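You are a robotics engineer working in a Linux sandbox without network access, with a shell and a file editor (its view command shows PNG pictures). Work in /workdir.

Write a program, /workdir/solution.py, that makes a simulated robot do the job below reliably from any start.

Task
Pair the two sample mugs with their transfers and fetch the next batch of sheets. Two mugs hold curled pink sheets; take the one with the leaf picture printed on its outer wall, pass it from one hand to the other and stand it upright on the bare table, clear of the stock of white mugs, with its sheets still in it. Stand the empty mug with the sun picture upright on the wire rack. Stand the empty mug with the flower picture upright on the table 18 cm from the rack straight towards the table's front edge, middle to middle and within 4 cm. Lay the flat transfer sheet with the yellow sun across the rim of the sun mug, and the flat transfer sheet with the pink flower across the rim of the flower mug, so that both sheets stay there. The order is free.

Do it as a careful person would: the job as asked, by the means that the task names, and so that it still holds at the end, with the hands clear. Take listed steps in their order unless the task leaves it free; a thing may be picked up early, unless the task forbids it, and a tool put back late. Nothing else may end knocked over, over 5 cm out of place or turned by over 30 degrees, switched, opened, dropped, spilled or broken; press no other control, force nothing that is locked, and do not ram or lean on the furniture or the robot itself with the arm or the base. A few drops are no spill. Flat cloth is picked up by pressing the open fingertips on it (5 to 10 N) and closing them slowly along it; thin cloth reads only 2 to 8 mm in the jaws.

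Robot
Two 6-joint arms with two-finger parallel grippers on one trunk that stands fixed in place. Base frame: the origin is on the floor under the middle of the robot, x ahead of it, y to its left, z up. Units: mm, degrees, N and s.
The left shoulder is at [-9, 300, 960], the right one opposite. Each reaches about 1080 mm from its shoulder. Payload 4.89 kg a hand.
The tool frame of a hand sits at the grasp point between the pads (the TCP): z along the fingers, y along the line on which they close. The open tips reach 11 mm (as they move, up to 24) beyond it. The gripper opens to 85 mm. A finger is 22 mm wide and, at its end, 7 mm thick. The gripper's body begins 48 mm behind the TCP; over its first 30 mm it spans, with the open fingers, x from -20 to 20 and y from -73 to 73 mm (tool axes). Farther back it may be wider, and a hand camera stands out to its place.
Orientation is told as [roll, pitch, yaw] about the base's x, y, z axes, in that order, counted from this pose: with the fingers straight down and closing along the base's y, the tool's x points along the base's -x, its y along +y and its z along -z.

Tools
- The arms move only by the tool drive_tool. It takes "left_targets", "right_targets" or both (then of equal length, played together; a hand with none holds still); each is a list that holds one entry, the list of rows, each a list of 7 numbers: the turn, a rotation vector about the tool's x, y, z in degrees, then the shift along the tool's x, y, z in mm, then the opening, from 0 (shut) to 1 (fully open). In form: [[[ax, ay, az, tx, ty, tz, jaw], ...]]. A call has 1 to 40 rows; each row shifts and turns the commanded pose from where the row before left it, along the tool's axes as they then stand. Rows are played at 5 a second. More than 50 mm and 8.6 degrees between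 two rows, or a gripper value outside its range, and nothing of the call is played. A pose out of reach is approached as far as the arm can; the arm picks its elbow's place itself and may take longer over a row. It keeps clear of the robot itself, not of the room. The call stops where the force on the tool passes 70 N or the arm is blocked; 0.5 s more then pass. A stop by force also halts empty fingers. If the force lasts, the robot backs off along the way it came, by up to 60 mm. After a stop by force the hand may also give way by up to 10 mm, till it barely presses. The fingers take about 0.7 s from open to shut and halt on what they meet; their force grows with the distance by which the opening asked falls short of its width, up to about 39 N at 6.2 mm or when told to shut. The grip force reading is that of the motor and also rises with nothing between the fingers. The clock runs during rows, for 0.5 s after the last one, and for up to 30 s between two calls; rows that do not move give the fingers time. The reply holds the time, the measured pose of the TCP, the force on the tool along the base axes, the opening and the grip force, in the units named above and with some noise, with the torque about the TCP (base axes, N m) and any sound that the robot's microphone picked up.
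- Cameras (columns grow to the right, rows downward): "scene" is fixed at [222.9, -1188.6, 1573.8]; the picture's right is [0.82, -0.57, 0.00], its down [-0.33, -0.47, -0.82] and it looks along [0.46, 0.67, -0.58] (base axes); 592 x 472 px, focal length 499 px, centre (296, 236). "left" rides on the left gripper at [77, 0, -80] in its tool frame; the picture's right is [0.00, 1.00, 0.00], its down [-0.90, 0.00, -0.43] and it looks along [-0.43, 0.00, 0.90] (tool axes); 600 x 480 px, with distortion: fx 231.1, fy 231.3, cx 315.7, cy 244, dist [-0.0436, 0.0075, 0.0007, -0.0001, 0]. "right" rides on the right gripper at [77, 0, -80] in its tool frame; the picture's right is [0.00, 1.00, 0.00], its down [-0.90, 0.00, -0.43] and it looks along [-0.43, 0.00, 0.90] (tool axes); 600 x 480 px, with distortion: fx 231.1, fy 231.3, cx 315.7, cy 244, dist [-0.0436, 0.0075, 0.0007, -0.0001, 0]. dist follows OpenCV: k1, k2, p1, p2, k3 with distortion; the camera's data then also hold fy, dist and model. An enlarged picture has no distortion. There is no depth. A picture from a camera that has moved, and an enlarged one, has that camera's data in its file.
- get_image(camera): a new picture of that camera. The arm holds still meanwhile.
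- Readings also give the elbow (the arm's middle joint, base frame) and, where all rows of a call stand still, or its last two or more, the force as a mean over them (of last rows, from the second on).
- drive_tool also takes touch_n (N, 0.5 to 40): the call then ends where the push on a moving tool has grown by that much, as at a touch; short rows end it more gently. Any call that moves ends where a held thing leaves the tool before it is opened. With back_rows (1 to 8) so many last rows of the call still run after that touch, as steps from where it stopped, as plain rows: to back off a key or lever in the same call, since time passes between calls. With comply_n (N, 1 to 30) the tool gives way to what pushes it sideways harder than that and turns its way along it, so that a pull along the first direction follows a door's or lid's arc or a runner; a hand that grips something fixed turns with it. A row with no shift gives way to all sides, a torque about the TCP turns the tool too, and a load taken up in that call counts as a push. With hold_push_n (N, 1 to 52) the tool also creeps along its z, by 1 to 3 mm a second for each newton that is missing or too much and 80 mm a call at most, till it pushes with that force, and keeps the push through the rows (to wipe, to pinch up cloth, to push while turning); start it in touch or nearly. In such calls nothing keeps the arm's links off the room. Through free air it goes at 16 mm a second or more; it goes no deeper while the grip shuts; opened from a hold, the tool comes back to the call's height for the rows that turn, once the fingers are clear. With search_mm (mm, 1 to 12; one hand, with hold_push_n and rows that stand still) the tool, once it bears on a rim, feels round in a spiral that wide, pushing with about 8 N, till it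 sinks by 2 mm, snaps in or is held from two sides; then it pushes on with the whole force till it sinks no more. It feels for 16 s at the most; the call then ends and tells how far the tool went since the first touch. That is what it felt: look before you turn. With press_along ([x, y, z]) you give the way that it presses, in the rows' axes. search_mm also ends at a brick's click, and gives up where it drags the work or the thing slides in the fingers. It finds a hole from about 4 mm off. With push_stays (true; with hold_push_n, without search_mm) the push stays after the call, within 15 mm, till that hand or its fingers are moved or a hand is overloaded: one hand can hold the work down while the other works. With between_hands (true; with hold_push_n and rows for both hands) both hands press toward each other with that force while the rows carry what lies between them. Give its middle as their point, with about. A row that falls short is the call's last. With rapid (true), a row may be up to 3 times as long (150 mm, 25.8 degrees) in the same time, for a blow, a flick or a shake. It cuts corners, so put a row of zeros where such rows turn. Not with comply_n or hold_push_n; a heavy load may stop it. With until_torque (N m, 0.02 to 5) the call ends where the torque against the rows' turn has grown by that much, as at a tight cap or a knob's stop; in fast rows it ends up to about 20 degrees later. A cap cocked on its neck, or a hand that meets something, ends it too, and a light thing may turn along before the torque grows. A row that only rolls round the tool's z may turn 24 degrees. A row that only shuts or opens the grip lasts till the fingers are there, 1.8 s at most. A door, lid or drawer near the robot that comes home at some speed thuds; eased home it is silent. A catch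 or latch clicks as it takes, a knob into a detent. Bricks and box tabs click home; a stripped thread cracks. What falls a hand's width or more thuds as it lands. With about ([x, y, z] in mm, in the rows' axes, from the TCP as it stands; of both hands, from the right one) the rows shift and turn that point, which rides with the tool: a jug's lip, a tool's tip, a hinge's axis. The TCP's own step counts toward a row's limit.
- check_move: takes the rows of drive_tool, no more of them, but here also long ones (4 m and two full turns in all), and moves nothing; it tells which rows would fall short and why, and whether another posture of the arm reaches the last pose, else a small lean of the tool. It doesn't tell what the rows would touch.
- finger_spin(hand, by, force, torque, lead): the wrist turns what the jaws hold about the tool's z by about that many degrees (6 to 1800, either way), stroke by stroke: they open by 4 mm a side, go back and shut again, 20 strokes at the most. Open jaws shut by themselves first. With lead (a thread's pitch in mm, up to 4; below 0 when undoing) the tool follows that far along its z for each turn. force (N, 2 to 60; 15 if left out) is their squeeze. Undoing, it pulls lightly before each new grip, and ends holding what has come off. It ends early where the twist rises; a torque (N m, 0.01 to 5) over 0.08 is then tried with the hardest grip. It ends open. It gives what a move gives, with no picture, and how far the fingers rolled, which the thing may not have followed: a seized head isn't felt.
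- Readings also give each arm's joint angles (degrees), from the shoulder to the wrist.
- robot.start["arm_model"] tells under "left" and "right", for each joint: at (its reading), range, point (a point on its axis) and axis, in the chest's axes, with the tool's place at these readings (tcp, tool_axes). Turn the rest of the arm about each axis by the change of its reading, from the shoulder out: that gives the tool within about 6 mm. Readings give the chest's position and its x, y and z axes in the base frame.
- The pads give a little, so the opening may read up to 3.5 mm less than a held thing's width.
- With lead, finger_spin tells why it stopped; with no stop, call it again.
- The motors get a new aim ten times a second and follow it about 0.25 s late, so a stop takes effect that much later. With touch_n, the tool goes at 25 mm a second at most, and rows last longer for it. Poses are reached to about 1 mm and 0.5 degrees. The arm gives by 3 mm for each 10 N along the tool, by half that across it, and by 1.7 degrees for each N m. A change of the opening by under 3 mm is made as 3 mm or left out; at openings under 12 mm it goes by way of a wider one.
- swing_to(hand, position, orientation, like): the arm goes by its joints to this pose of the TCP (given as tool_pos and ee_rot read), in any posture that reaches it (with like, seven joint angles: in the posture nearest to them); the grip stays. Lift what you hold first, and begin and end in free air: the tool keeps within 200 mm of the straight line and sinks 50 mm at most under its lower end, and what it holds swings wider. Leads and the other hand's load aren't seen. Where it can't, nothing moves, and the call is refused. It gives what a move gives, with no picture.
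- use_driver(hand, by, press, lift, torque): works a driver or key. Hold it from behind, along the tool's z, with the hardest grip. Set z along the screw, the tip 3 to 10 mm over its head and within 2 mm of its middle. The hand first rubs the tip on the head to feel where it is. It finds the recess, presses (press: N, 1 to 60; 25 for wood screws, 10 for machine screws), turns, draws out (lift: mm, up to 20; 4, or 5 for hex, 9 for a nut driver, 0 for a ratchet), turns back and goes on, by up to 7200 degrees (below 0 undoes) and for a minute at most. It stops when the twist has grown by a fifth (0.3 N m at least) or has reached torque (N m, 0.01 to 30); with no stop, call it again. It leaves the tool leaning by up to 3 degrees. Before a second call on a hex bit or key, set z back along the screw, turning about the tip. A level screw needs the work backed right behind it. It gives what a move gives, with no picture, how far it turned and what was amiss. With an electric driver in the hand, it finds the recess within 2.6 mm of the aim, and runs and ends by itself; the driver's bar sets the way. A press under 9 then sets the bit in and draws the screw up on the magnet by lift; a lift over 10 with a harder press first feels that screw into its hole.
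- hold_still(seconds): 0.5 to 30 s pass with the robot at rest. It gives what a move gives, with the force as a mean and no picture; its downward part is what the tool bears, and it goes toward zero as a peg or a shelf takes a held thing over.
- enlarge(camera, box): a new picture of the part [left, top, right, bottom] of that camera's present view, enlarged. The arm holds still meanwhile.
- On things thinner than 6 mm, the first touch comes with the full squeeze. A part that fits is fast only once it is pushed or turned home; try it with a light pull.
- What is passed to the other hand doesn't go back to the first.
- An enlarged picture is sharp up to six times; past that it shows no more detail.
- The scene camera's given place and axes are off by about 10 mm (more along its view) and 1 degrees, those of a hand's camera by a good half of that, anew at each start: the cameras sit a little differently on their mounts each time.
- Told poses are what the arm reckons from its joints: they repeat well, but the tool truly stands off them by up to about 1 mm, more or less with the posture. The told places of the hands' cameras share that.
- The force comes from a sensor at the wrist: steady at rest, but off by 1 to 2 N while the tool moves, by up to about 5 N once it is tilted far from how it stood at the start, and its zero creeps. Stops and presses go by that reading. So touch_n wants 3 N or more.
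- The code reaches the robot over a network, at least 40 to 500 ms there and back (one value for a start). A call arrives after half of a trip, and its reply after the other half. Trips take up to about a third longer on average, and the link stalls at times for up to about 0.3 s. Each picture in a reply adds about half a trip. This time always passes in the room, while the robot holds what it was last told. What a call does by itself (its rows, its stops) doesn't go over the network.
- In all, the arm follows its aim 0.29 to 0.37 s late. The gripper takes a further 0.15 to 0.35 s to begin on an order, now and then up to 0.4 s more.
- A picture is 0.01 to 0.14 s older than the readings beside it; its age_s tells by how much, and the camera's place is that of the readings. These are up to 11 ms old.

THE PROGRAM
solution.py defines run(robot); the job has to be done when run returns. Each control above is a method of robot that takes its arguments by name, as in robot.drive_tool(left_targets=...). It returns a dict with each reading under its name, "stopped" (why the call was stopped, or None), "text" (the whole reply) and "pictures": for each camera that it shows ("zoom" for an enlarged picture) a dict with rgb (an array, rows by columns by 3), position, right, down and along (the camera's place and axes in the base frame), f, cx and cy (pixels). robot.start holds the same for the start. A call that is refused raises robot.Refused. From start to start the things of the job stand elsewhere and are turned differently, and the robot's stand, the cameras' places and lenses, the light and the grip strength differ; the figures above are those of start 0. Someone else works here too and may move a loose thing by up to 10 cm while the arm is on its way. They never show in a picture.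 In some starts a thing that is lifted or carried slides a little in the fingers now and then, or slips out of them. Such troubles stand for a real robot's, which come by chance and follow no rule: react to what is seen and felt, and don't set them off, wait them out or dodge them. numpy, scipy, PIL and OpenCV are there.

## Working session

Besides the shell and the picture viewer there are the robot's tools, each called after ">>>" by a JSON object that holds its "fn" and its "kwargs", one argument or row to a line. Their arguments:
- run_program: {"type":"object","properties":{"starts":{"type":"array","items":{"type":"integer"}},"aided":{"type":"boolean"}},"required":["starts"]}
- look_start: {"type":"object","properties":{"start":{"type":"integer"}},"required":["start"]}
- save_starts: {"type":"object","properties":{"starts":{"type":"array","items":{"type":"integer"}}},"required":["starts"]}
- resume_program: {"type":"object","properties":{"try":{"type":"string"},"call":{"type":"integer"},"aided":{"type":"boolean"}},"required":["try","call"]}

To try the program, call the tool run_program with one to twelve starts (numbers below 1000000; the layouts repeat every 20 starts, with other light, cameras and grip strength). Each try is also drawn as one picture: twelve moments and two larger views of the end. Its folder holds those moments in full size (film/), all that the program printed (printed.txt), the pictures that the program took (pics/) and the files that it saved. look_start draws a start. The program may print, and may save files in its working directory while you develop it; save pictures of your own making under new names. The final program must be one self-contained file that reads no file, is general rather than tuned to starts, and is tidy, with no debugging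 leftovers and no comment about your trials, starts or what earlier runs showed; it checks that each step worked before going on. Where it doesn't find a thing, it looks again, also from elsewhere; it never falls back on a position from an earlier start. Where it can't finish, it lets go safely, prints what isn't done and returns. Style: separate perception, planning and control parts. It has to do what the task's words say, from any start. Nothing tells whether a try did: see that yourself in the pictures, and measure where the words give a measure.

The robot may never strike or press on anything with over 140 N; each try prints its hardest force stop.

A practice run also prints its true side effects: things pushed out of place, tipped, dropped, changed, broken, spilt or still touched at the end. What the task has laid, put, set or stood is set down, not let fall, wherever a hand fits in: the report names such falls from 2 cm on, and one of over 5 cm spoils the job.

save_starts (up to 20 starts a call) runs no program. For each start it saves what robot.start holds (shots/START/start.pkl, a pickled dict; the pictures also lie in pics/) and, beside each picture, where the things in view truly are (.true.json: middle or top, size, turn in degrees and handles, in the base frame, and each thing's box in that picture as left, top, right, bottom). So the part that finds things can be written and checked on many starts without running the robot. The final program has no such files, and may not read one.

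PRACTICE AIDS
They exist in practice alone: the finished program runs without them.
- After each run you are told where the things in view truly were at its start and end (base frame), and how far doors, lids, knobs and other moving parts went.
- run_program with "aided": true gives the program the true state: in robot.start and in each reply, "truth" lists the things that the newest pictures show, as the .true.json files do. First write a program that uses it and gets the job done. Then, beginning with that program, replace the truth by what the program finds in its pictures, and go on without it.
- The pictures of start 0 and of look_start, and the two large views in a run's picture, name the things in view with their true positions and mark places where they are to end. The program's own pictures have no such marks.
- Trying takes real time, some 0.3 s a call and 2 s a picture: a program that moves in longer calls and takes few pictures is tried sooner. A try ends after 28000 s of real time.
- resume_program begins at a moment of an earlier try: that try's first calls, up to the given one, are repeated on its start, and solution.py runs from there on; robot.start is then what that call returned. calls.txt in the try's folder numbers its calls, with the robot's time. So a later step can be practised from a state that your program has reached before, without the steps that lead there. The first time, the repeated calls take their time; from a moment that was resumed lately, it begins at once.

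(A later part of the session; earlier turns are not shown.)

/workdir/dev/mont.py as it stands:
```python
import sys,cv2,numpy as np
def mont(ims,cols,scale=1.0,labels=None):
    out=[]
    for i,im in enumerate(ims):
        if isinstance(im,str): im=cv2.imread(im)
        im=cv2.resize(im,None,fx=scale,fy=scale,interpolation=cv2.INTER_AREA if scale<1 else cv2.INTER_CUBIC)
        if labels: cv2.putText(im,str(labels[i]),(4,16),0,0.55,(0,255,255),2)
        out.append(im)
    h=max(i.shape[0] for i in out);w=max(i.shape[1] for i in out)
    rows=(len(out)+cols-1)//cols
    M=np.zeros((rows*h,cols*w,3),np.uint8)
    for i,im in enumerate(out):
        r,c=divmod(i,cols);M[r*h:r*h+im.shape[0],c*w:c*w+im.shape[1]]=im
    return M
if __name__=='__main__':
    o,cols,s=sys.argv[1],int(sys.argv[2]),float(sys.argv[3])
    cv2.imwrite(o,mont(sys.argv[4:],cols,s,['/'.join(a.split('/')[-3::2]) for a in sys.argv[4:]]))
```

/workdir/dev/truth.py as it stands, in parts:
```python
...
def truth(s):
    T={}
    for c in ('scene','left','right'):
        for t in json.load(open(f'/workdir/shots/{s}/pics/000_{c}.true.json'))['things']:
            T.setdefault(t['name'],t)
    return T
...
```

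View /workdir/v/a.png

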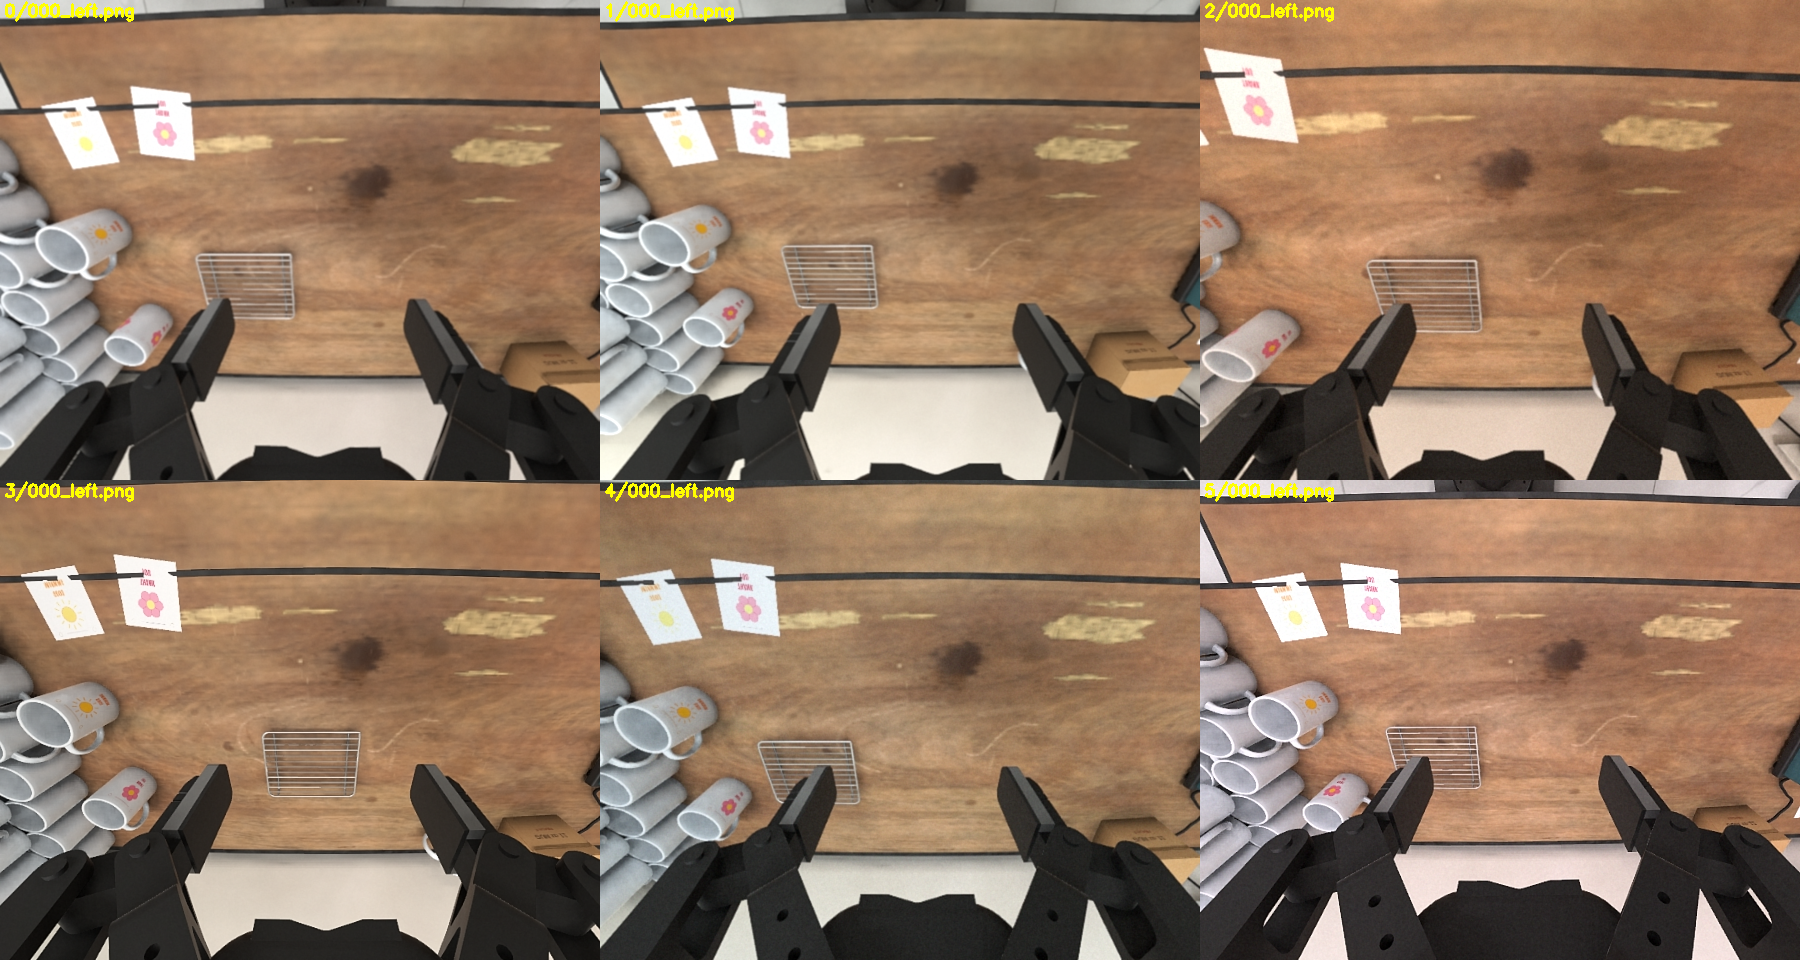

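```bash
cd /workdir && cat > dev/lib.py <<'E'
import numpy as np, cv2, pickle
from scipy.spatial.transform import Rotation as Rot
from scipy.optimize import least_squares
np.set_printoptions(precision=1,suppress=True,linewidth=200)
DOWN=np.diag([-1.,1.,-1.])
def rpy(r,p,y): return Rot.from_euler('xyz',[r,p,y],degrees=True).as_matrix()@DOWN
def to_rpy(R): return Rot.from_matrix(R@DOWN).as_euler('xyz',degrees=True)
def rv(v): return Rot.from_rotvec(v,degrees=True).as_matrix()
def unit(v): v=np.asarray(v,float); return v/np.linalg.norm(v)
def hd(a): return np.array([np.cos(np.radians(a)),np.sin(np.radians(a)),0.])
UP=np.array([0,0,1.])
class Kin:
    def __init__(s,start,side):
        m=start['arm_model'][side]; c=np.array(start['chest position'])
        s.at=np.array(m['at']);s.rng=np.array(m['range']);s.pt=np.array(m['point'])+c;s.ax=np.array(m['axis'])
        s.tcp=np.array(m['tcp'])+c;s.R=np.array(m['tool_axes']).T
    def fk(s,q):
        R=np.eye(3);t=np.zeros(3);P=[]
        for i in range(7):
            P.append(R@s.pt[i]+t)
            Q=rv(s.ax[i]*(q[i]-s.at[i])); t=t+R@(s.pt[i]-Q@s.pt[i]);R=R@Q
        return R@s.tcp+t,R@s.R,np.array(P)
    def ik(s,p,R,q0):
        idx=[0,1,3,4,5,6]
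        def full(x): q=np.zeros(7);q[idx]=x;return q
        def f(x):
            a,B,_=s.fk(full(x));return np.r_[a-p,5*Rot.from_matrix(B@R.T).as_rotvec(degrees=True)]
        r=least_squares(f,np.clip(np.array(q0)[idx],s.rng[idx,0]+.1,s.rng[idx,1]-.1),bounds=(s.rng[idx,0],s.rng[idx,1]))
        return full(r.x),np.linalg.norm(r.fun)
class Rig:
    def __init__(s,robot):
        s.r=robot;s.s=dict(robot.start);s.n=0;s.truth={};s.note(robot.start)
    def note(s,rep):
        s.s.update(rep);s.last=rep
        tr=rep.get('truth')
        if tr:
            for t in (tr['things'] if isinstance(tr,dict) else tr): s.truth[t['name']]=t
        return rep
    def pose(s,h): return np.array(s.s[h+'_tool_pos']),rpy(*s.s[h+'_ee_rot'])
    jaw={'left':1.,'right':1.}
    def rows(s,h,way,step=40,turn=8,jaw=None):
        p,R=s.pose(h);out=[]
        if jaw is not None: s.jaw[h]=jaw
        for p1,R1 in way:
            p1=np.array(p1,float);R1=R if R1 is None else R1
            w=Rot.from_matrix(R.T@R1).as_rotvec(degrees=True)
            n=int(max(1,np.ceil(np.linalg.norm(p1-p)/step),np.ceil(np.linalg.norm(w)/turn)))
            d=(p1-p)/n
            for i in range(n):
                out.append([*map(float,w/n),*map(float,R.T@d),s.jaw[h]]);R=R@rv(w/n)
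            p=p1
        return out
    def go(s,h,p,R=None,step=40,turn=8,jaw=None,**kw): return s.path(h,[(p,R)],step,turn,jaw,**kw)
    def path(s,h,way,step=40,turn=8,jaw=None,**kw):
        rows=s.rows(h,way,step,turn,jaw)
        for i in range(0,len(rows),40):
            rep=s.raw(h,rows[i:i+40],**kw)
            if rep['stopped']: break
        return rep
    def raw(s,h,rows,**kw):
        s.jaw[h]=rows[-1][6]
        rep=s.note(s.r.drive_tool(**{h+'_targets':[rows]},**kw)); s.show(h); return rep
    def show(s,h):
        r=s.last
        print(f"t={r['time']} {h[0]} p={r[h+'_tool_pos']} r={r[h+'_ee_rot']} F={r[h+'_wrist_force']} M={r[h+'_moment']} w={r[h+'_gripper_width']} g={r[h+'_finger_force']}",r['stopped'] or '')
    def grip(s,h,j,n=1): return s.raw(h,[[0,0,0,0,0,0,j]]*n)
    def pic(s,cam,name=None):
        rep=s.note(s.r.get_image(camera=cam));p=rep['pictures'][cam]
        return p
    def zoom(s,cam,P,half):
        p=s.s['pictures'].get(cam) or s.r.start['pictures'][cam]
        d=np.array(P)-p['position'];z=d@p['along'];u=p['cx']+p['f']*(d@p['right'])/z;v=p['cy']+p['f']*(d@p['down'])/z
        H,W=p['rgb'].shape[:2];u=np.clip(u,half,W-half);v=np.clip(v,half*.8,H-half*.8)
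        return s.r.enlarge(camera=cam,box=[int(u-half),int(v-half*.8),int(u+half),int(v+half*.8)])
    def mug(s,n):
        t=s.truth[n];return np.array(t['centre'])-17*hd(t['yaw']),t['yaw']
E
cat > dev/e1.py <<'E'
def run(robot):
    g=Rig(robot)
    print(type(robot.start.get('truth')), [a for a in dir(robot) if not a.startswith('_')])
    c,yaw=g.mug('leaf holder mug')
    r=g.zoom('scene',c,50); print({k:v for k,v in r.items() if k not in('pictures','truth')}); print({k:(v if k!='rgb' else v.shape) for k,v in r['pictures']['zoom'].items()})
    r=g.go('right',[c[0]-100,c[1],1120],rpy(0,0,0)); print(r['text']); print(r.keys(), r['pictures'].keys())
    g.pic('right')
    g.go('right',[c[0],c[1],1040],rpy(0,0,0)); g.pic('right')
    g.go('right',[c[0]+10,c[1],1040],rpy(0,20,0)); g.pic('right')
    g.go('right',[c[0]-30,c[1]-90,1020],rpy(0,-10,60)); g.pic('right')
    g.go('right',[c[0]-100,c[1],1120],rpy(0,0,0))
    g.go('right',[400,-750,1120],rpy(0,0,0))
    s=np.array(g.truth['flower transfer sheet']['centre'])
    g.go('left',s+[40,0,120],rpy(0,0,0)); g.pic('left')
    g.go('left',s+[0,0,40],rpy(0,0,0),jaw=0.5); g.pic('left')
    r=g.go('left',s+[0,0,0],step=3,touch_n=4); print(r['text'])
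    r=g.raw('left',[[0,0,0,0,0,0,.5]]*4,hold_push_n=7); print(r['text'])
    g.pic('left')
    r=g.raw('left',[[0,0,0,0,0,0,j] for j in np.linspace(.46,0,12)],hold_push_n=7); print(r['text'])
    g.pic('left');g.zoom('scene',s,50);print(g.truth['flower transfer sheet'])
    g.go('left',s+[0,0,80],step=10)
    g.pic('left');g.zoom('scene',s+[0,0,50],50);print(g.truth['flower transfer sheet'])
    g.go('left',s+[0,0,28],step=10)
    g.raw('left',[[0,0,0,0,0,0,j] for j in np.linspace(.1,.7,7)])
    g.go('left',s+[0,0,80],step=10)
    g.pic('left');g.zoom('scene',s,50);print(g.truth['flower transfer sheet'])
E
cat dev/lib.py dev/e1.py > solution.py
```

```text
(no output)
```

>>> {"fn": "run_program", "kwargs": {
  "starts": [0],
  "aided": true
}}

```text
start 0: the program ran to its end; ended at 40 s after 29 calls; force stops 0; side effects: none; picture: runs/002_start0/film.png
truly, at the start (base frame, mm): leaf holder mug middle [806.0, -875.0, 903.0], turned 128.0 degrees; work table top [686.0, 255.0, 760.0], turned -90.0 degrees; sun mug middle [647.0, -410.0, 808.0], turned 0.0 degrees; cooling rack top [750.0, -161.0, 780.0], turned -90.0 degrees; sun transfer sheet middle [470.0, -400.0, 760.0], its own corners [[419.0, -361.0, 760.0], [428.0, -449.0, 760.0], [521.0, -439.0, 760.0], [512.0, -351.0, 760.0]], 100% lying open; flower mug middle [860.0, -397.0, 808.0], turned -23.0 degrees; flower transfer sheet middle [460.0, -260.0, 760.0], its own corners [[420.0, -210.0, 760.0], [407.0, -297.0, 760.0], [500.0, -310.0, 760.0], [513.0, -223.0, 760.0]], 100% lying open; wire cooling rack middle [750.0, -161.0, 770.0], turned -90.0 degrees; blank mug middle [484.0, -746.0, 808.0], turned -49.0 degrees; blank mug middle [474.0, -831.0, 808.0], turned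 -138.0 degrees; tape strip middle [582.0, -826.0, 934.0], its own corners [[569.0, -803.0, 932.0], [560.0, -811.0, 932.0], [595.0, -849.0, 937.0], [604.0, -841.0, 937.0]], 100% lying open; blank mug middle [463.0, -915.0, 808.0], turned -121.0 degrees; blank mug middle [482.0, -661.0, 808.0], turned -53.0 degrees; tape strip middle [615.0, -861.0, 951.0], its own corners [[604.0, -841.0, 937.0], [596.0, -849.0, 937.0], [625.0, -881.0, 966.0], [634.0, -872.0, 966.0]], 100% lying open; blank mug middle [481.0, -992.0, 808.0], turned -128.0 degrees
truly, at the end (base frame, mm): leaf holder mug middle [806.0, -875.0, 903.0], turned 128.0 degrees; work table top [686.0, 255.0, 760.0], turned -90.0 degrees; sun mug middle [647.0, -410.0, 808.0], turned 0.0 degrees; cooling rack top [750.0, -161.0, 780.0], turned -90.0 degrees; sun transfer sheet middle [470.0, -400.0, 760.0], its own corners [[419.0, -361.0, 760.0], [428.0, -449.0, 760.0], [521.0, -439.0, 760.0], [512.0, -351.0, 760.0]], 100% lying open; flower mug middle [860.0, -397.0, 808.0], turned -23.0 degrees; flower transfer sheet middle [459.0, -270.0, 768.0], its own corners [[417.0, -241.0, 764.0], [411.0, -297.0, 764.0], [497.0, -304.0, 762.0], [507.0, -244.0, 772.0]], 63% lying open; tape strip middle [582.0, -826.0, 934.0], its own corners [[569.0, -803.0, 932.0], [560.0, -811.0, 932.0], [595.0, -849.0, 937.0], [604.0, -841.0, 937.0]], 100% lying open; tape strip middle [615.0, -861.0, 951.0], its own corners [[604.0, -841.0, 937.0], [596.0, -849.0, 937.0], [625.0, -881.0, 966.0], [634.0, -872.0, 966.0]], 100% lying open; blank mug middle [510.0, -557.0, 808.0], turned 44.0 degrees; wire cooling rack middle [750.0, -161.0, 770.0], turned -90.0 degrees; blank mug middle [592.0, -543.0, 808.0], turned 45.0 degrees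; tape strip middle [645.0, -893.0, 967.0], its own corners [[634.0, -873.0, 966.0], [625.0, -881.0, 966.0], [655.0, -913.0, 962.0], [664.0, -905.0, 962.0]], 100% lying open; blank mug middle [624.0, -757.0, 903.0], turned 123.0 degrees; blank mug middle [484.0, -746.0, 808.0], turned -49.0 degrees; blank mug middle [648.0, -700.0, 903.0], turned -45.0 degrees
truly, parts that move: tape roll turns from 0 (shut) to 360 (open) degrees: 3.3 at the start, 3.3 to 3.3 on the way, 3.3 at the end
l's z of: [220.0, -120.0]
chest position: [-0.2, 0.1, 960.1]
chest axes: [[1.0, 0.0, 0.0001], [0.0, 1.0, -0.0001], [-0.0001, 0.0001, 1.0]]
t=30.5 l p=[460.6, -260.5, 785.7] r=[-0.3, -0.3, -0.1] F=[0.9, -0.1, 6.8] M=[-0.02, 0.12, 0.0] w=1.6 g=13.5 
time: 30.5
left_tool_pos: [460.6, -260.5, 785.7]
left_ee_rot: [-0.3, -0.3, -0.1]
left_wrist_force: [0.9, -0.1, 6.8]
left_mean force: [0.77, 0.11, 7.23]
left_moment: [-0.02, 0.12, 0.0]
left_gripper_width: 1.6
left_finger_force: 13.5
left_joint angles: [49.8, 52.2, 0.0, 67.4, 120.0, 90.0, 49.7]
left_elbow: [272.1, 158.9, 1221.1]
right_tool_pos: [400.7, -750.2, 1121.5]
right_ee_rot: [0.0, 0.2, 0.0]
right_wrist_force: [-0.4, -0.5, -0.1]
right_mean force: [-0.41, -0.35, -0.32]
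right_moment: [0.07, -0.05, 0.01]
right_gripper_width: 85.3
right_finger_force: 0.0
right_joint angles: [-60.4, -4.8, 0.0, 97.7, 92.8, 90.1, -60.5]
right_elbow: [47.9, -385.0, 1383.0]
left joints allow a turn about the tool's z of: [220.0, -120.0]
chest position: [-0.2, 0.1, 960.1]
chest axes: [[1.0, 0.0, 0.0001], [0.0, 1.0, -0.0001], [-0.0001, 0.0001, 1.0]]
{'name': 'flower transfer sheet', 'centre': [459.0, -261.0, 766.0], 'corners': [[509.0, -238.0, 766.0], [418.0, -235.0, 763.0], [411.0, -283.0, 762.0], [495.0, -294.0, 766.0]], 'top_z': 782.0, 'own_corners': [[418.0, -235.0, 763.0], [411.0, -283.0, 762.0], [495.0, -294.0, 766.0], [509.0, -238.0, 766.0]], 'lies_open': 0.55}
t=32.6 l p=[459.7, -259.7, 836.7] r=[-0.2, -0.2, -0.1] F=[0.1, 0.1, -0.8] M=[-0.02, 0.01, 0.01] w=1.6 g=14.0 
{'name': 'flower transfer sheet', 'centre': [458.0, -261.0, 815.0], 'corners': [[505.0, -234.0, 819.0], [417.0, -236.0, 805.0], [411.0, -284.0, 808.0], [494.0, -293.0, 806.0]], 'top_z': 834.0, 'own_corners': [[417.0, -236.0, 805.0], [411.0, -284.0, 808.0], [494.0, -293.0, 806.0], [505.0, -234.0, 819.0]], 'lies_open': 0.53}
t=34.5 l p=[459.8, -259.7, 788.1] r=[-0.1, -0.2, -0.1] F=[0.7, 0.1, 0.9] M=[-0.03, 0.09, 0.01] w=1.6 g=13.0 
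t=38.0 l p=[459.9, -259.7, 788.3] r=[-0.2, -0.2, -0.1] F=[0.6, 0.3, 0.8] M=[-0.05, 0.07, 0.02] w=59.7 g=0.1 
t=39.9 l p=[459.1, -260.2, 839.5] r=[-0.2, -0.2, -0.1] F=[-0.2, 0.2, 0.2] M=[-0.05, -0.03, 0.01] w=59.7 g=0.1 
{'name': 'flower transfer sheet', 'centre': [459.0, -270.0, 768.0], 'corners': [[507.0, -244.0, 772.0], [417.0, -241.0, 764.0], [411.0, -297.0, 764.0], [497.0, -304.0, 762.0]], 'top_z': 787.0, 'own_corners': [[417.0, -241.0, 764.0], [411.0, -297.0, 764.0], [497.0, -304.0, 762.0], [507.0, -244.0, 772.0]], 'lies_open': 0.63}
```

```bash
cd /workdir; ls runs/002_start0 runs/002_start0/pics; grep -v -E '^(left|right|chest|time)' runs/002_start0/printed.txt | cut -c1-900 | head -40; cat runs/002_start0/calls.txt | cut -c1-100 | head -8; python3 dev/mont.py v/a.png 3 1 $(ls runs/002_start0/pics/*.png | grep -v 000_ | head -6);  python3 dev/mont.py v/b.png 3 1 $(ls runs/002_start0/pics/*.png | tail -6)
```

```text
runs/002_start0:
calls.txt
film
film.png
pics
printed.txt
solution.py

runs/002_start0/pics:
000_left.json
000_left.png
000_right.json
000_right.png
000_scene.json
000_scene.png
001_zoom.json
001_zoom.png
003_right.json
003_right.png
006_right.json
006_right.png
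008_right.json
008_right.png
010_right.json
010_right.png
015_left.json
015_left.png
017_left.json
017_left.png
021_left.json
021_left.png
024_left.json
024_left.png
025_zoom.json
025_zoom.png
027_left.json
027_left.png
028_zoom.json
028_zoom.png
033_left.json
033_left.png
034_zoom.json
034_zoom.png
<class 'list'> ['Refused', 'start']
{'stopped': None, 'text': '5.90 times; it has an f, cx and cy of its own', '5.90 times; it has an f, cx and cy of its own': ''}
{'position': array([  222.9, -1188.6,  1573.8]), 'right': array([ 0.8, -0.6,  0. ]), 'down': array([-0.3, -0.5, -0.8]), 'along': array([ 0.5,  0.7, -0.6]), 'f': 2944.2, 'cx': -783.7, 'cy': -483.8, 'age_s': 0.037, 'rgb': (472, 592, 3)}
t=4.3 r p=[716.0, -889.0, 1120.3] r=[0.0, 0.0, 0.0] F=[0.2, -0.1, 0.1] M=[0.01, 0.05, -0.01] w=85.3 g=0.0 
dict_keys(['stopped', 'text', 'time', 'left_tool_pos', 'left_ee_rot', 'left_wrist_force', 'left_moment', 'left_gripper_width', 'left_finger_force', 'left_joint angles', 'left_elbow', 'right_tool_pos', 'right_ee_rot', 'right_wrist_force', 'right_moment', 'right_gripper_width', 'right_finger_force', 'right_joint angles', 'right_elbow', "right joints allow a turn about the tool's z of", 'chest position', 'chest axes', 'truth', 'pictures']) dict_keys([])
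t=5.7 r p=[760.1, -887.4, 1083.7] r=[-0.1, 0.0, 0.0] F=[-0.5, -0.3, -0.2] M=[0.02, -0.07, 0.0] w=85.3 g=0.0 
t=7.6 r p=[760.3, -887.6, 1082.2] r=[-0.1, 0.0, 0.0] F=[-0.6, -0.2, -0.1] M=[0.0, -0.08, 0.0] w=85.3 g=0.1 
t=8.9 r p=[763.8, -903.0, 1069.2] r=[0.4, -2.2, 11.2] F=[0.0, 0.3, -0.3] M=[-0.07, 0.01, 0.01] w=85.3 g=0.1 
t=10.2 r p=[716.2, -888.6, 1120.3] r=[-0.1, -0.1, -0.1] F=[0.1, -0.7, 0.3] M=[0.08, 0.04, -0.01] w=85.3 g=0.0 
t=12.8 r p=[400.0, -750.1, 1121.9] r=[0.0, 0.1, 0.0] F=[-0.4, -0.3, 0.1] M=[0.03, -0.04, 0.0] w=85.3 g=0.0 
t=15.1 l p=[499.7, -260.3, 880.4] r=[0.1, 0.0, 0.0] F=[0.3, 0.2, 0.0] M=[-0.06, 0.03, 0.0] w=85.3 g=0.0 
t=17.2 l p=[461.4, -260.0, 799.8] r=[0.0, 0.0, 0.0] F=[-0.5, 0.2, 0.4] M=[-0.06, -0.06, 0.03] w=42.4 g=0.0 
t=19.6 l p=[460.9, -259.9, 783.4] r=[0.0, 0.1, 0.0] F=[0.1, 0.2, 1.5] M=[-0.02, 0.01, 0.01] w=42.4 g=0.3 stopped in row 9 (left hand): the force on the tool changed by as much as was asked; the commanded pose now lies on the row's line, as far along as the tool got
stopped in row 9 (left hand): the force on the tool changed by as much as was asked; the commanded pose now lies on the row's line, as far along as the tool got
t=21.1 l p=[460.9, -260.0, 783.3] r=[0.0, 0.0, 0.0] F=[-0.7, 1.4, 6.8] M=[0.01, 0.03, 0.02] w=42.4 g=0.3 
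t=30.5 l p=[460.6, -260.5, 785.7] r=[-0.3, -0.3, -0.1] F=[0.9, -0.1, 6.8] M=[-0.02, 0.12, 0.0] w=1.6 g=13.5 
{'name': 'flower transfer sheet', 'centre': [459.0, -261.0, 766.0], 'corners': [[509.0, -238.0, 766.0], [418.0, -235.0, 763.0], [411.0, -283.0, 762.0], [495.0, -294.0, 766.0]], 'top_z': 782.0, 'own_corners': [[418.0, -235.0, 763.0], [411.0, -283.0, 762.0], [495.0, -294.0, 766.0], [509.0, -238.0, 766.0]], 'lies_open': 0.55}
t=32.6 l p=[459.7, -259.7, 836.7] r=[-0.2, -0.2, -0.1] F=[0.1, 0.1, -0.8] M=[-0.02, 0.01, 0.01] w=1.6 g=14.0 
{'name': 'flower transfer sheet', 'centre': [458.0, -261.0, 815.0], 'corners': [[505.0, -234.0, 819.0], [417.0, -236.0, 805.0], [411.0, -284.0, 808.0], [494.0, -293.0, 806.0]], 'top_z': 834.0, 'own_corners': [[417.0, -236.0, 805.0], [411.0, -284.0, 808.0], [494.0, -293.0, 806.0], [505.0, -234.0, 819.0]], 'lies_open': 0.53}
t=34.5 l p=[459.8, -259.7, 788.1] r=[-0.1, -0.2, -0.1] F=[0.7, 0.1, 0.9] M=[-0.03, 0.09, 0.01] w=1.6 g=13.0 
t=38.0 l p=[459.9, -259.7, 788.3] r=[-0.2, -0.2, -0.1] F=[0.6, 0.3, 0.8] M=[-0.05, 0.07, 0.02] w=59.7 g=0.1 
t=39.9 l p=[459.1, -260.2, 839.5] r=[-0.2, -0.2, -0.1] F=[-0.2, 0.2, 0.2] M=[-0.05, -0.03, 0.01] w=59.7 g=0.1 
{'name': 'flower transfer sheet', 'centre': [459.0, -270.0, 768.0], 'corners': [[507.0, -244.0, 772.0], [417.0, -241.0, 764.0], [411.0, -297.0, 764.0], [497.0, -304.0, 762.0]], 'top_z': 787.0, 'own_corners': [[417.0, -241.0, 764.0], [411.0, -297.0, 764.0], [497.0, -304.0, 762.0], [507.0, -244.0, 772.0]], 'lies_open': 0.63}
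1 0.1 s enlarge
2 4.3 s drive_tool
3 4.4 s get_image
4 5.7 s drive_tool
5 5.7 s get_image
6 7.6 s drive_tool
7 7.6 s get_image
8 8.9 s drive_tool
```

View /workdir/v/a.png

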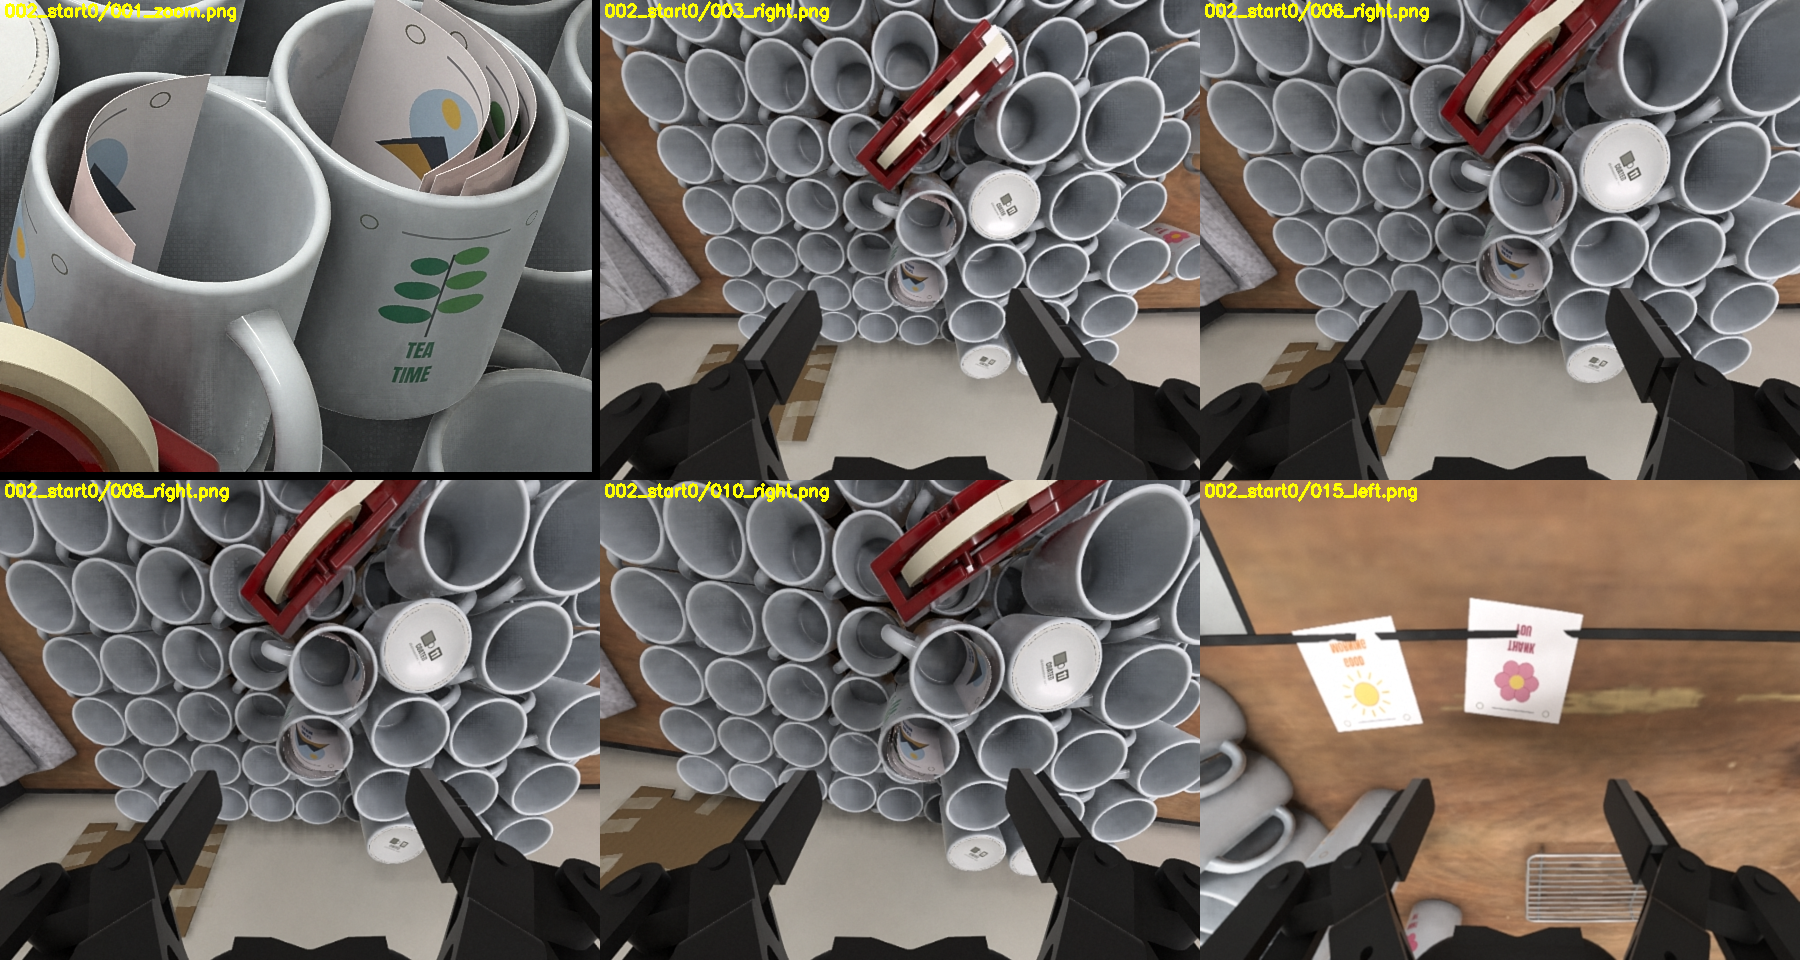

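View /workdir/v/b.png

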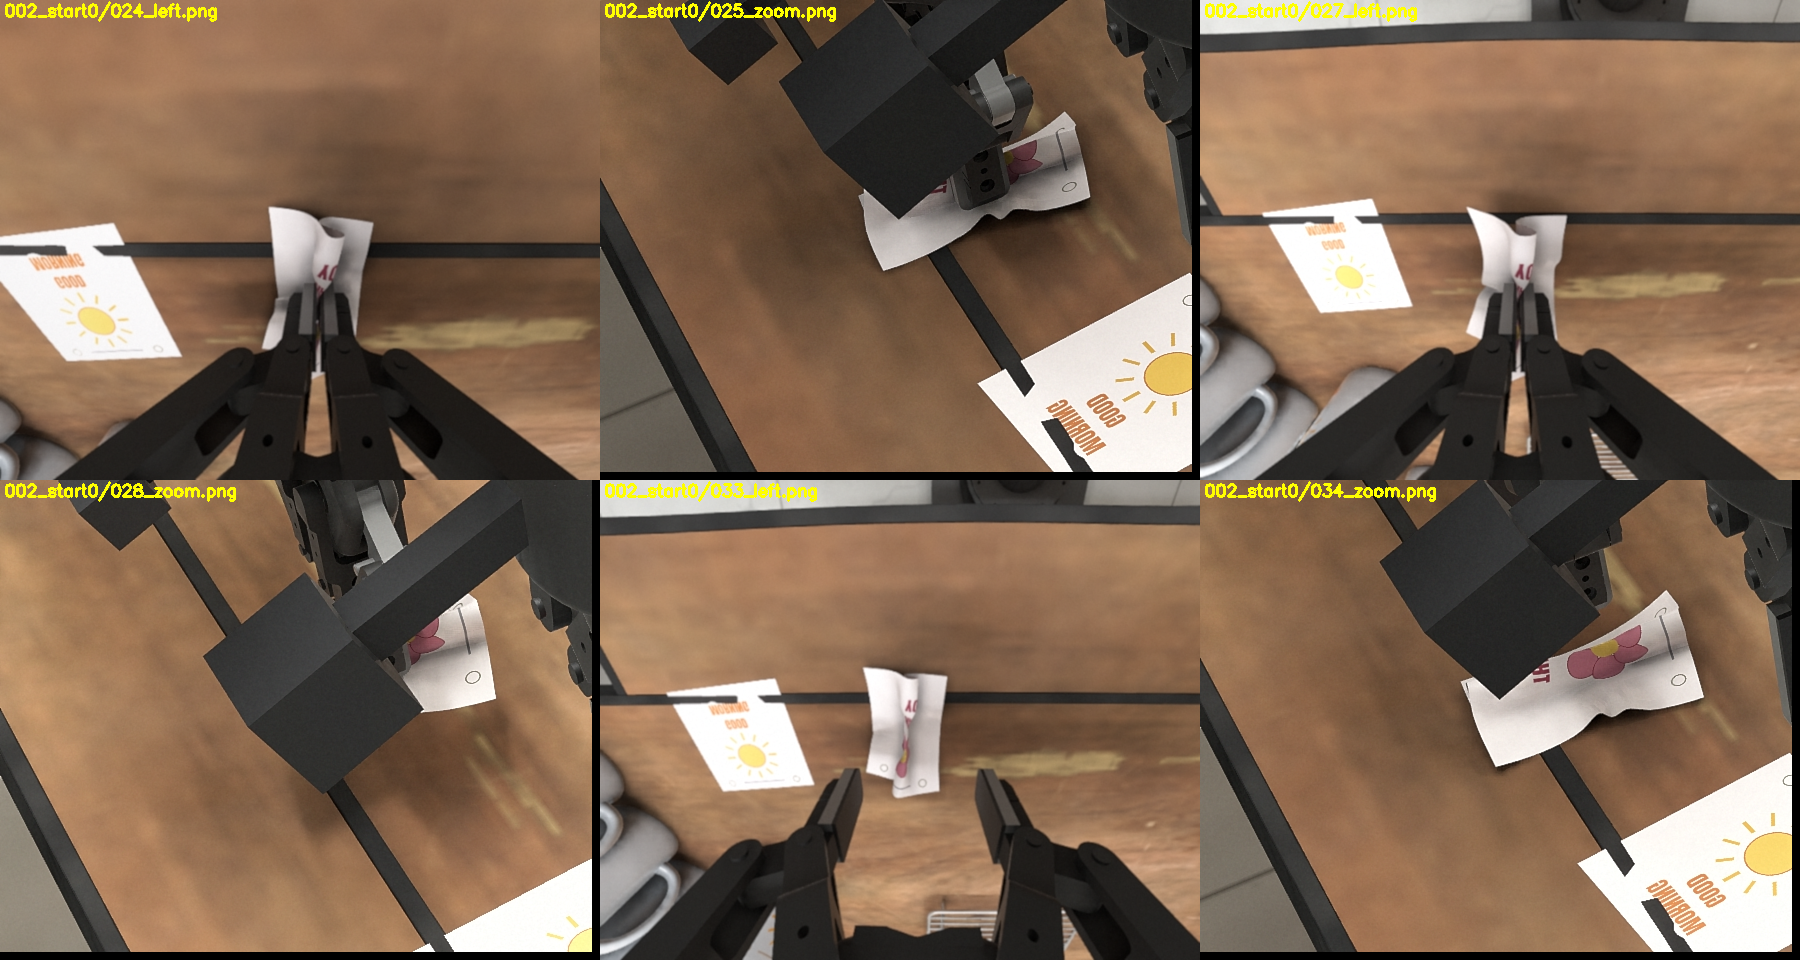

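```bash
cd /workdir; cat > dev/cam.py <<'E'
import json,cv2,numpy as np
def load(path):
    p=json.load(open(path[:-4]+'.json'));p={k:(np.array(v) if isinstance(v,list) else v) for k,v in p.items()}
    p['rgb']=cv2.imread(path)[:,:,::-1].copy();return p
def K(p): return np.array([[p['f'],0,p['cx']],[0,p.get('fy',p['f']),p['cy']],[0,0,1.]])
def A(p): return np.array([p['right'],p['down'],p['along']])
def proj(p,X):
    X=(np.atleast_2d(X)-p['position'])@A(p).T
    return cv2.projectPoints(X.astype(float),np.zeros(3),np.zeros(3),K(p),np.array(p.get('dist',np.zeros(5)),float))[0][:,0]
def ray(p,uv):
    x=cv2.undistortPoints(np.array(uv,float).reshape(-1,1,2),K(p),np.array(p.get('dist',np.zeros(5)),float))[:,0]
    d=np.c_[x,np.ones(len(x))]@A(p);return d/np.linalg.norm(d,axis=1)[:,None]
def onz(p,uv,z):
    d=ray(p,uv);return p['position']+d*((z-p['position'][2])/d[:,2])[:,None]
def ortho(p,x0,x1,y0,y1,z,s=1):
    xs=np.arange(x1,x0,-s);ys=np.arange(y1,y0,-s)
    X,Y=np.meshgrid(xs,ys,indexing='ij');uv=proj(p,np.c_[X.ravel(),Y.ravel(),np.full(X.size,z)]).astype(np.float32).reshape(*X.shape,2)
    return cv2.remap(p['rgb'],uv[...,0],uv[...,1],cv2.INTER_CUBIC)[:,:,::-1].copy()
E
cd dev; python3 - <<'E'
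from cam import *
from mont import mont
ims=[]
for s,c in((0,'right'),(7,'right'),(5,'scene'),(6,'scene'),(3,'scene'),(2,'scene')):
    p=load(f'../shots/{s}/pics/000_{c}.png')
    im=ortho(p,-100,400,-650,350,797,1.25)
    im=(255*(im/255)**.6).astype(np.uint8)
    for x in range(-100,400,50):
        v=int((400-x)/1.25);cv2.line(im,(0,v),(800,v),(0,255,0) if x%100==0 else (0,120,0),1);cv2.putText(im,str(x),(0,v),0,.4,(0,255,255))
    for y in range(-600,350,100):
        u=int((350-y)/1.25);cv2.putText(im,str(y),(u,395),0,.4,(0,255,255));cv2.line(im,(u,380),(u,400),(0,255,0))
    ims.append(im)
cv2.imwrite('../v/a.png',mont(ims,2))
E
```

```text
(no output)
```

View /workdir/v/a.png

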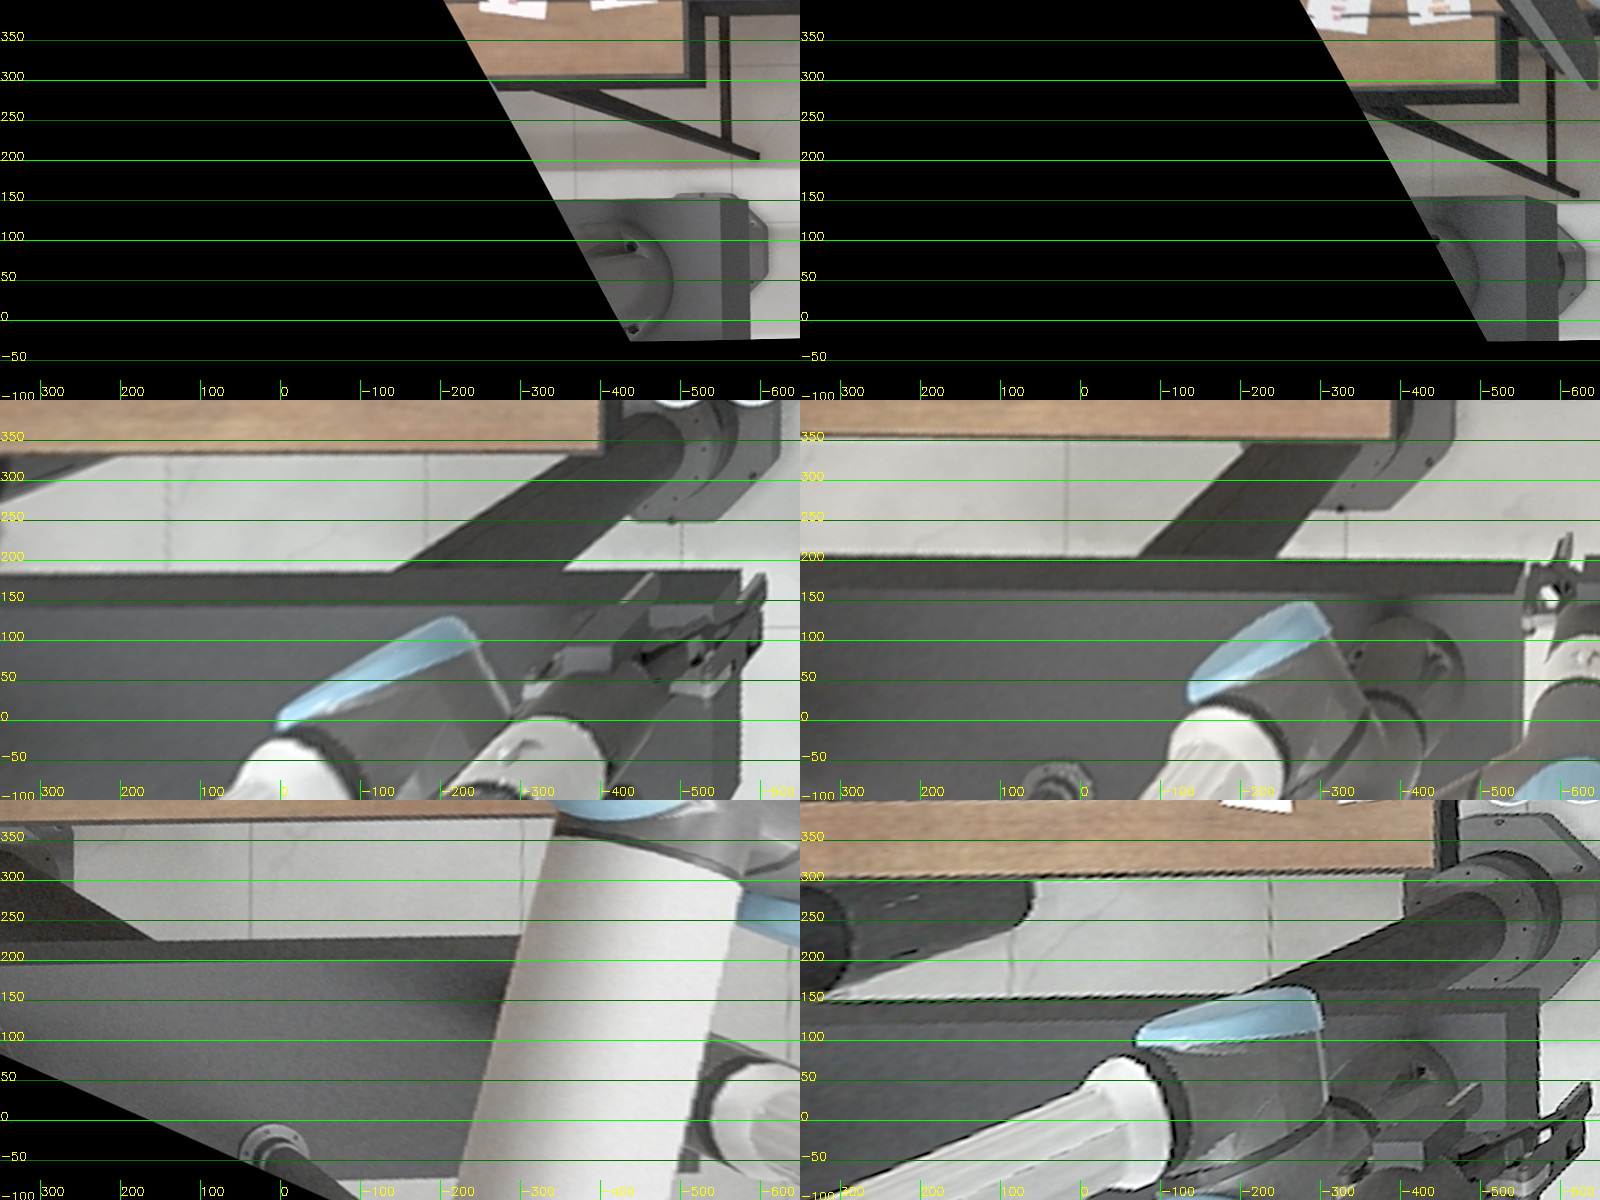

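```bash
cd /workdir && cat >> dev/lib.py <<'E'
def flat(heading,tilt,roll,side=1):
    """tool pointing along heading, tilt below level; camera on the left (side=1) raised by roll"""
    z=hd(heading)*np.cos(np.radians(tilt))-UP*np.sin(np.radians(tilt))
    x=rv(z*roll*side)@hd(heading+90*side)
    return np.array([x,np.cross(z,x),z]).T
E
cd dev; python3 - <<'E'
from lib import *
st=pickle.load(open('../shots/13/start.pkl','rb'));k=Kin(st,'left')
for p,R in(([247,-220,756],flat(-78,12,20)),([400,0,1000],flat(-60,12,0)),([700,-160,880],flat(-60,0,0))):
    q,e=k.ik(np.array(p),R,[50,10,0,130,50,-60,90]);print(R[:,0]*100,q,e);print(k.fk(q)[2][3:])
    q,e=k.ik(np.array(p),R,[50,10,0,130,50,-60,-90]);print(q,e)
E
cd ..; cat > dev/e2.py <<'E'
def run(robot):
    g=Rig(robot)
    N='flower transfer sheet'
    s=np.array(g.truth[N]['centre']);edge=g.truth['work table']['top'][0]-361
    k=Kin(robot.start,'left')
    p,R=np.array([450,100,1000.]),flat(-50,12,0)
    q=min((k.ik(p,R,[50,10,0,130,50,-60,a]) for a in(-90,90)),key=lambda t:t[1])[0];print(q)
    r=g.note(robot.swing_to(hand='left',position=list(p),orientation=list(to_rpy(R)),like=list(q)));print(r['text'])
    g.go('right',[400,-400,1050])
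    g.go('right',s+[22,0,40],rpy(0,0,-8),jaw=.5)
    g.go('right',s+[22,0,0],step=3,touch_n=3)
    p,R=g.pose('right')
    rows=g.rows('right',[([edge+10+22,-200,p[2]],rpy(0,0,0))],step=10)
    g.raw('right',rows,hold_push_n=4)
    p,R=g.pose('right')
    g.go('right',p+[0,0,30],step=10)
    g.go('right',[edge+100,-330,900],rpy(0,0,-90),jaw=1);g.pic('right');print(g.truth[N])
    g.zoom('scene',[edge,-200,760],50)
    R=flat(-78,12,20)
    c=np.array([edge-27,-200+44+3,757])
    g.go('left',c-R[:,2]*50+[0,0,100],R,jaw=.4)
    g.go('left',c-R[:,2]*50,R,step=20);g.pic('left');print(g.last['text'][:300])
    g.zoom('scene',[edge,-200,760],70)
E
cat dev/lib.py dev/e2.py > solution.py
```

```text
[93.4 12.6 33.5] [ 53.2  43.3   0.  115.6  55.7 -65.8  64.5] 4.649972351851416e-13
[[ 228.8  182.3 1269.5]
 [ 313.2   69.3  903.7]
 [ 211.5   -6.6  903.7]
 [ 218.1  -84.1  785.6]]
[ 53.2  43.3   0.  115.6  55.7 -65.8  64.5] 5.611719167225326e-13
[86.6 50.   0. ] [ 18.4  -0.8   0.  128.2  21.6 -49.5  79.5] 4.470988925142117e-13
[[  52.4  415.1 1385. ]
 [ 347.7  317.  1146.5]
 [ 307.6  196.5 1146.5]
 [ 330.6  120.3 1029.6]]
[  18.4   26.3    0.   144.5  244.9   49.5 -100.5] 2.6180199206184374e-12
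[86.6 50.   0. ] [ 23.4  49.8   0.   80.6  40.4 -53.4  90. ] 6.812656018786515e-13
[[ 355.5  284.7 1234.2]
 [ 629.4  166.2  980. ]
 [ 579.    49.7  980. ]
 [ 629.   -37.   880. ]]
[ 23.4  70.4   0.   75.  235.4  53.4 -90. ] 8.331874248617068e-13
```

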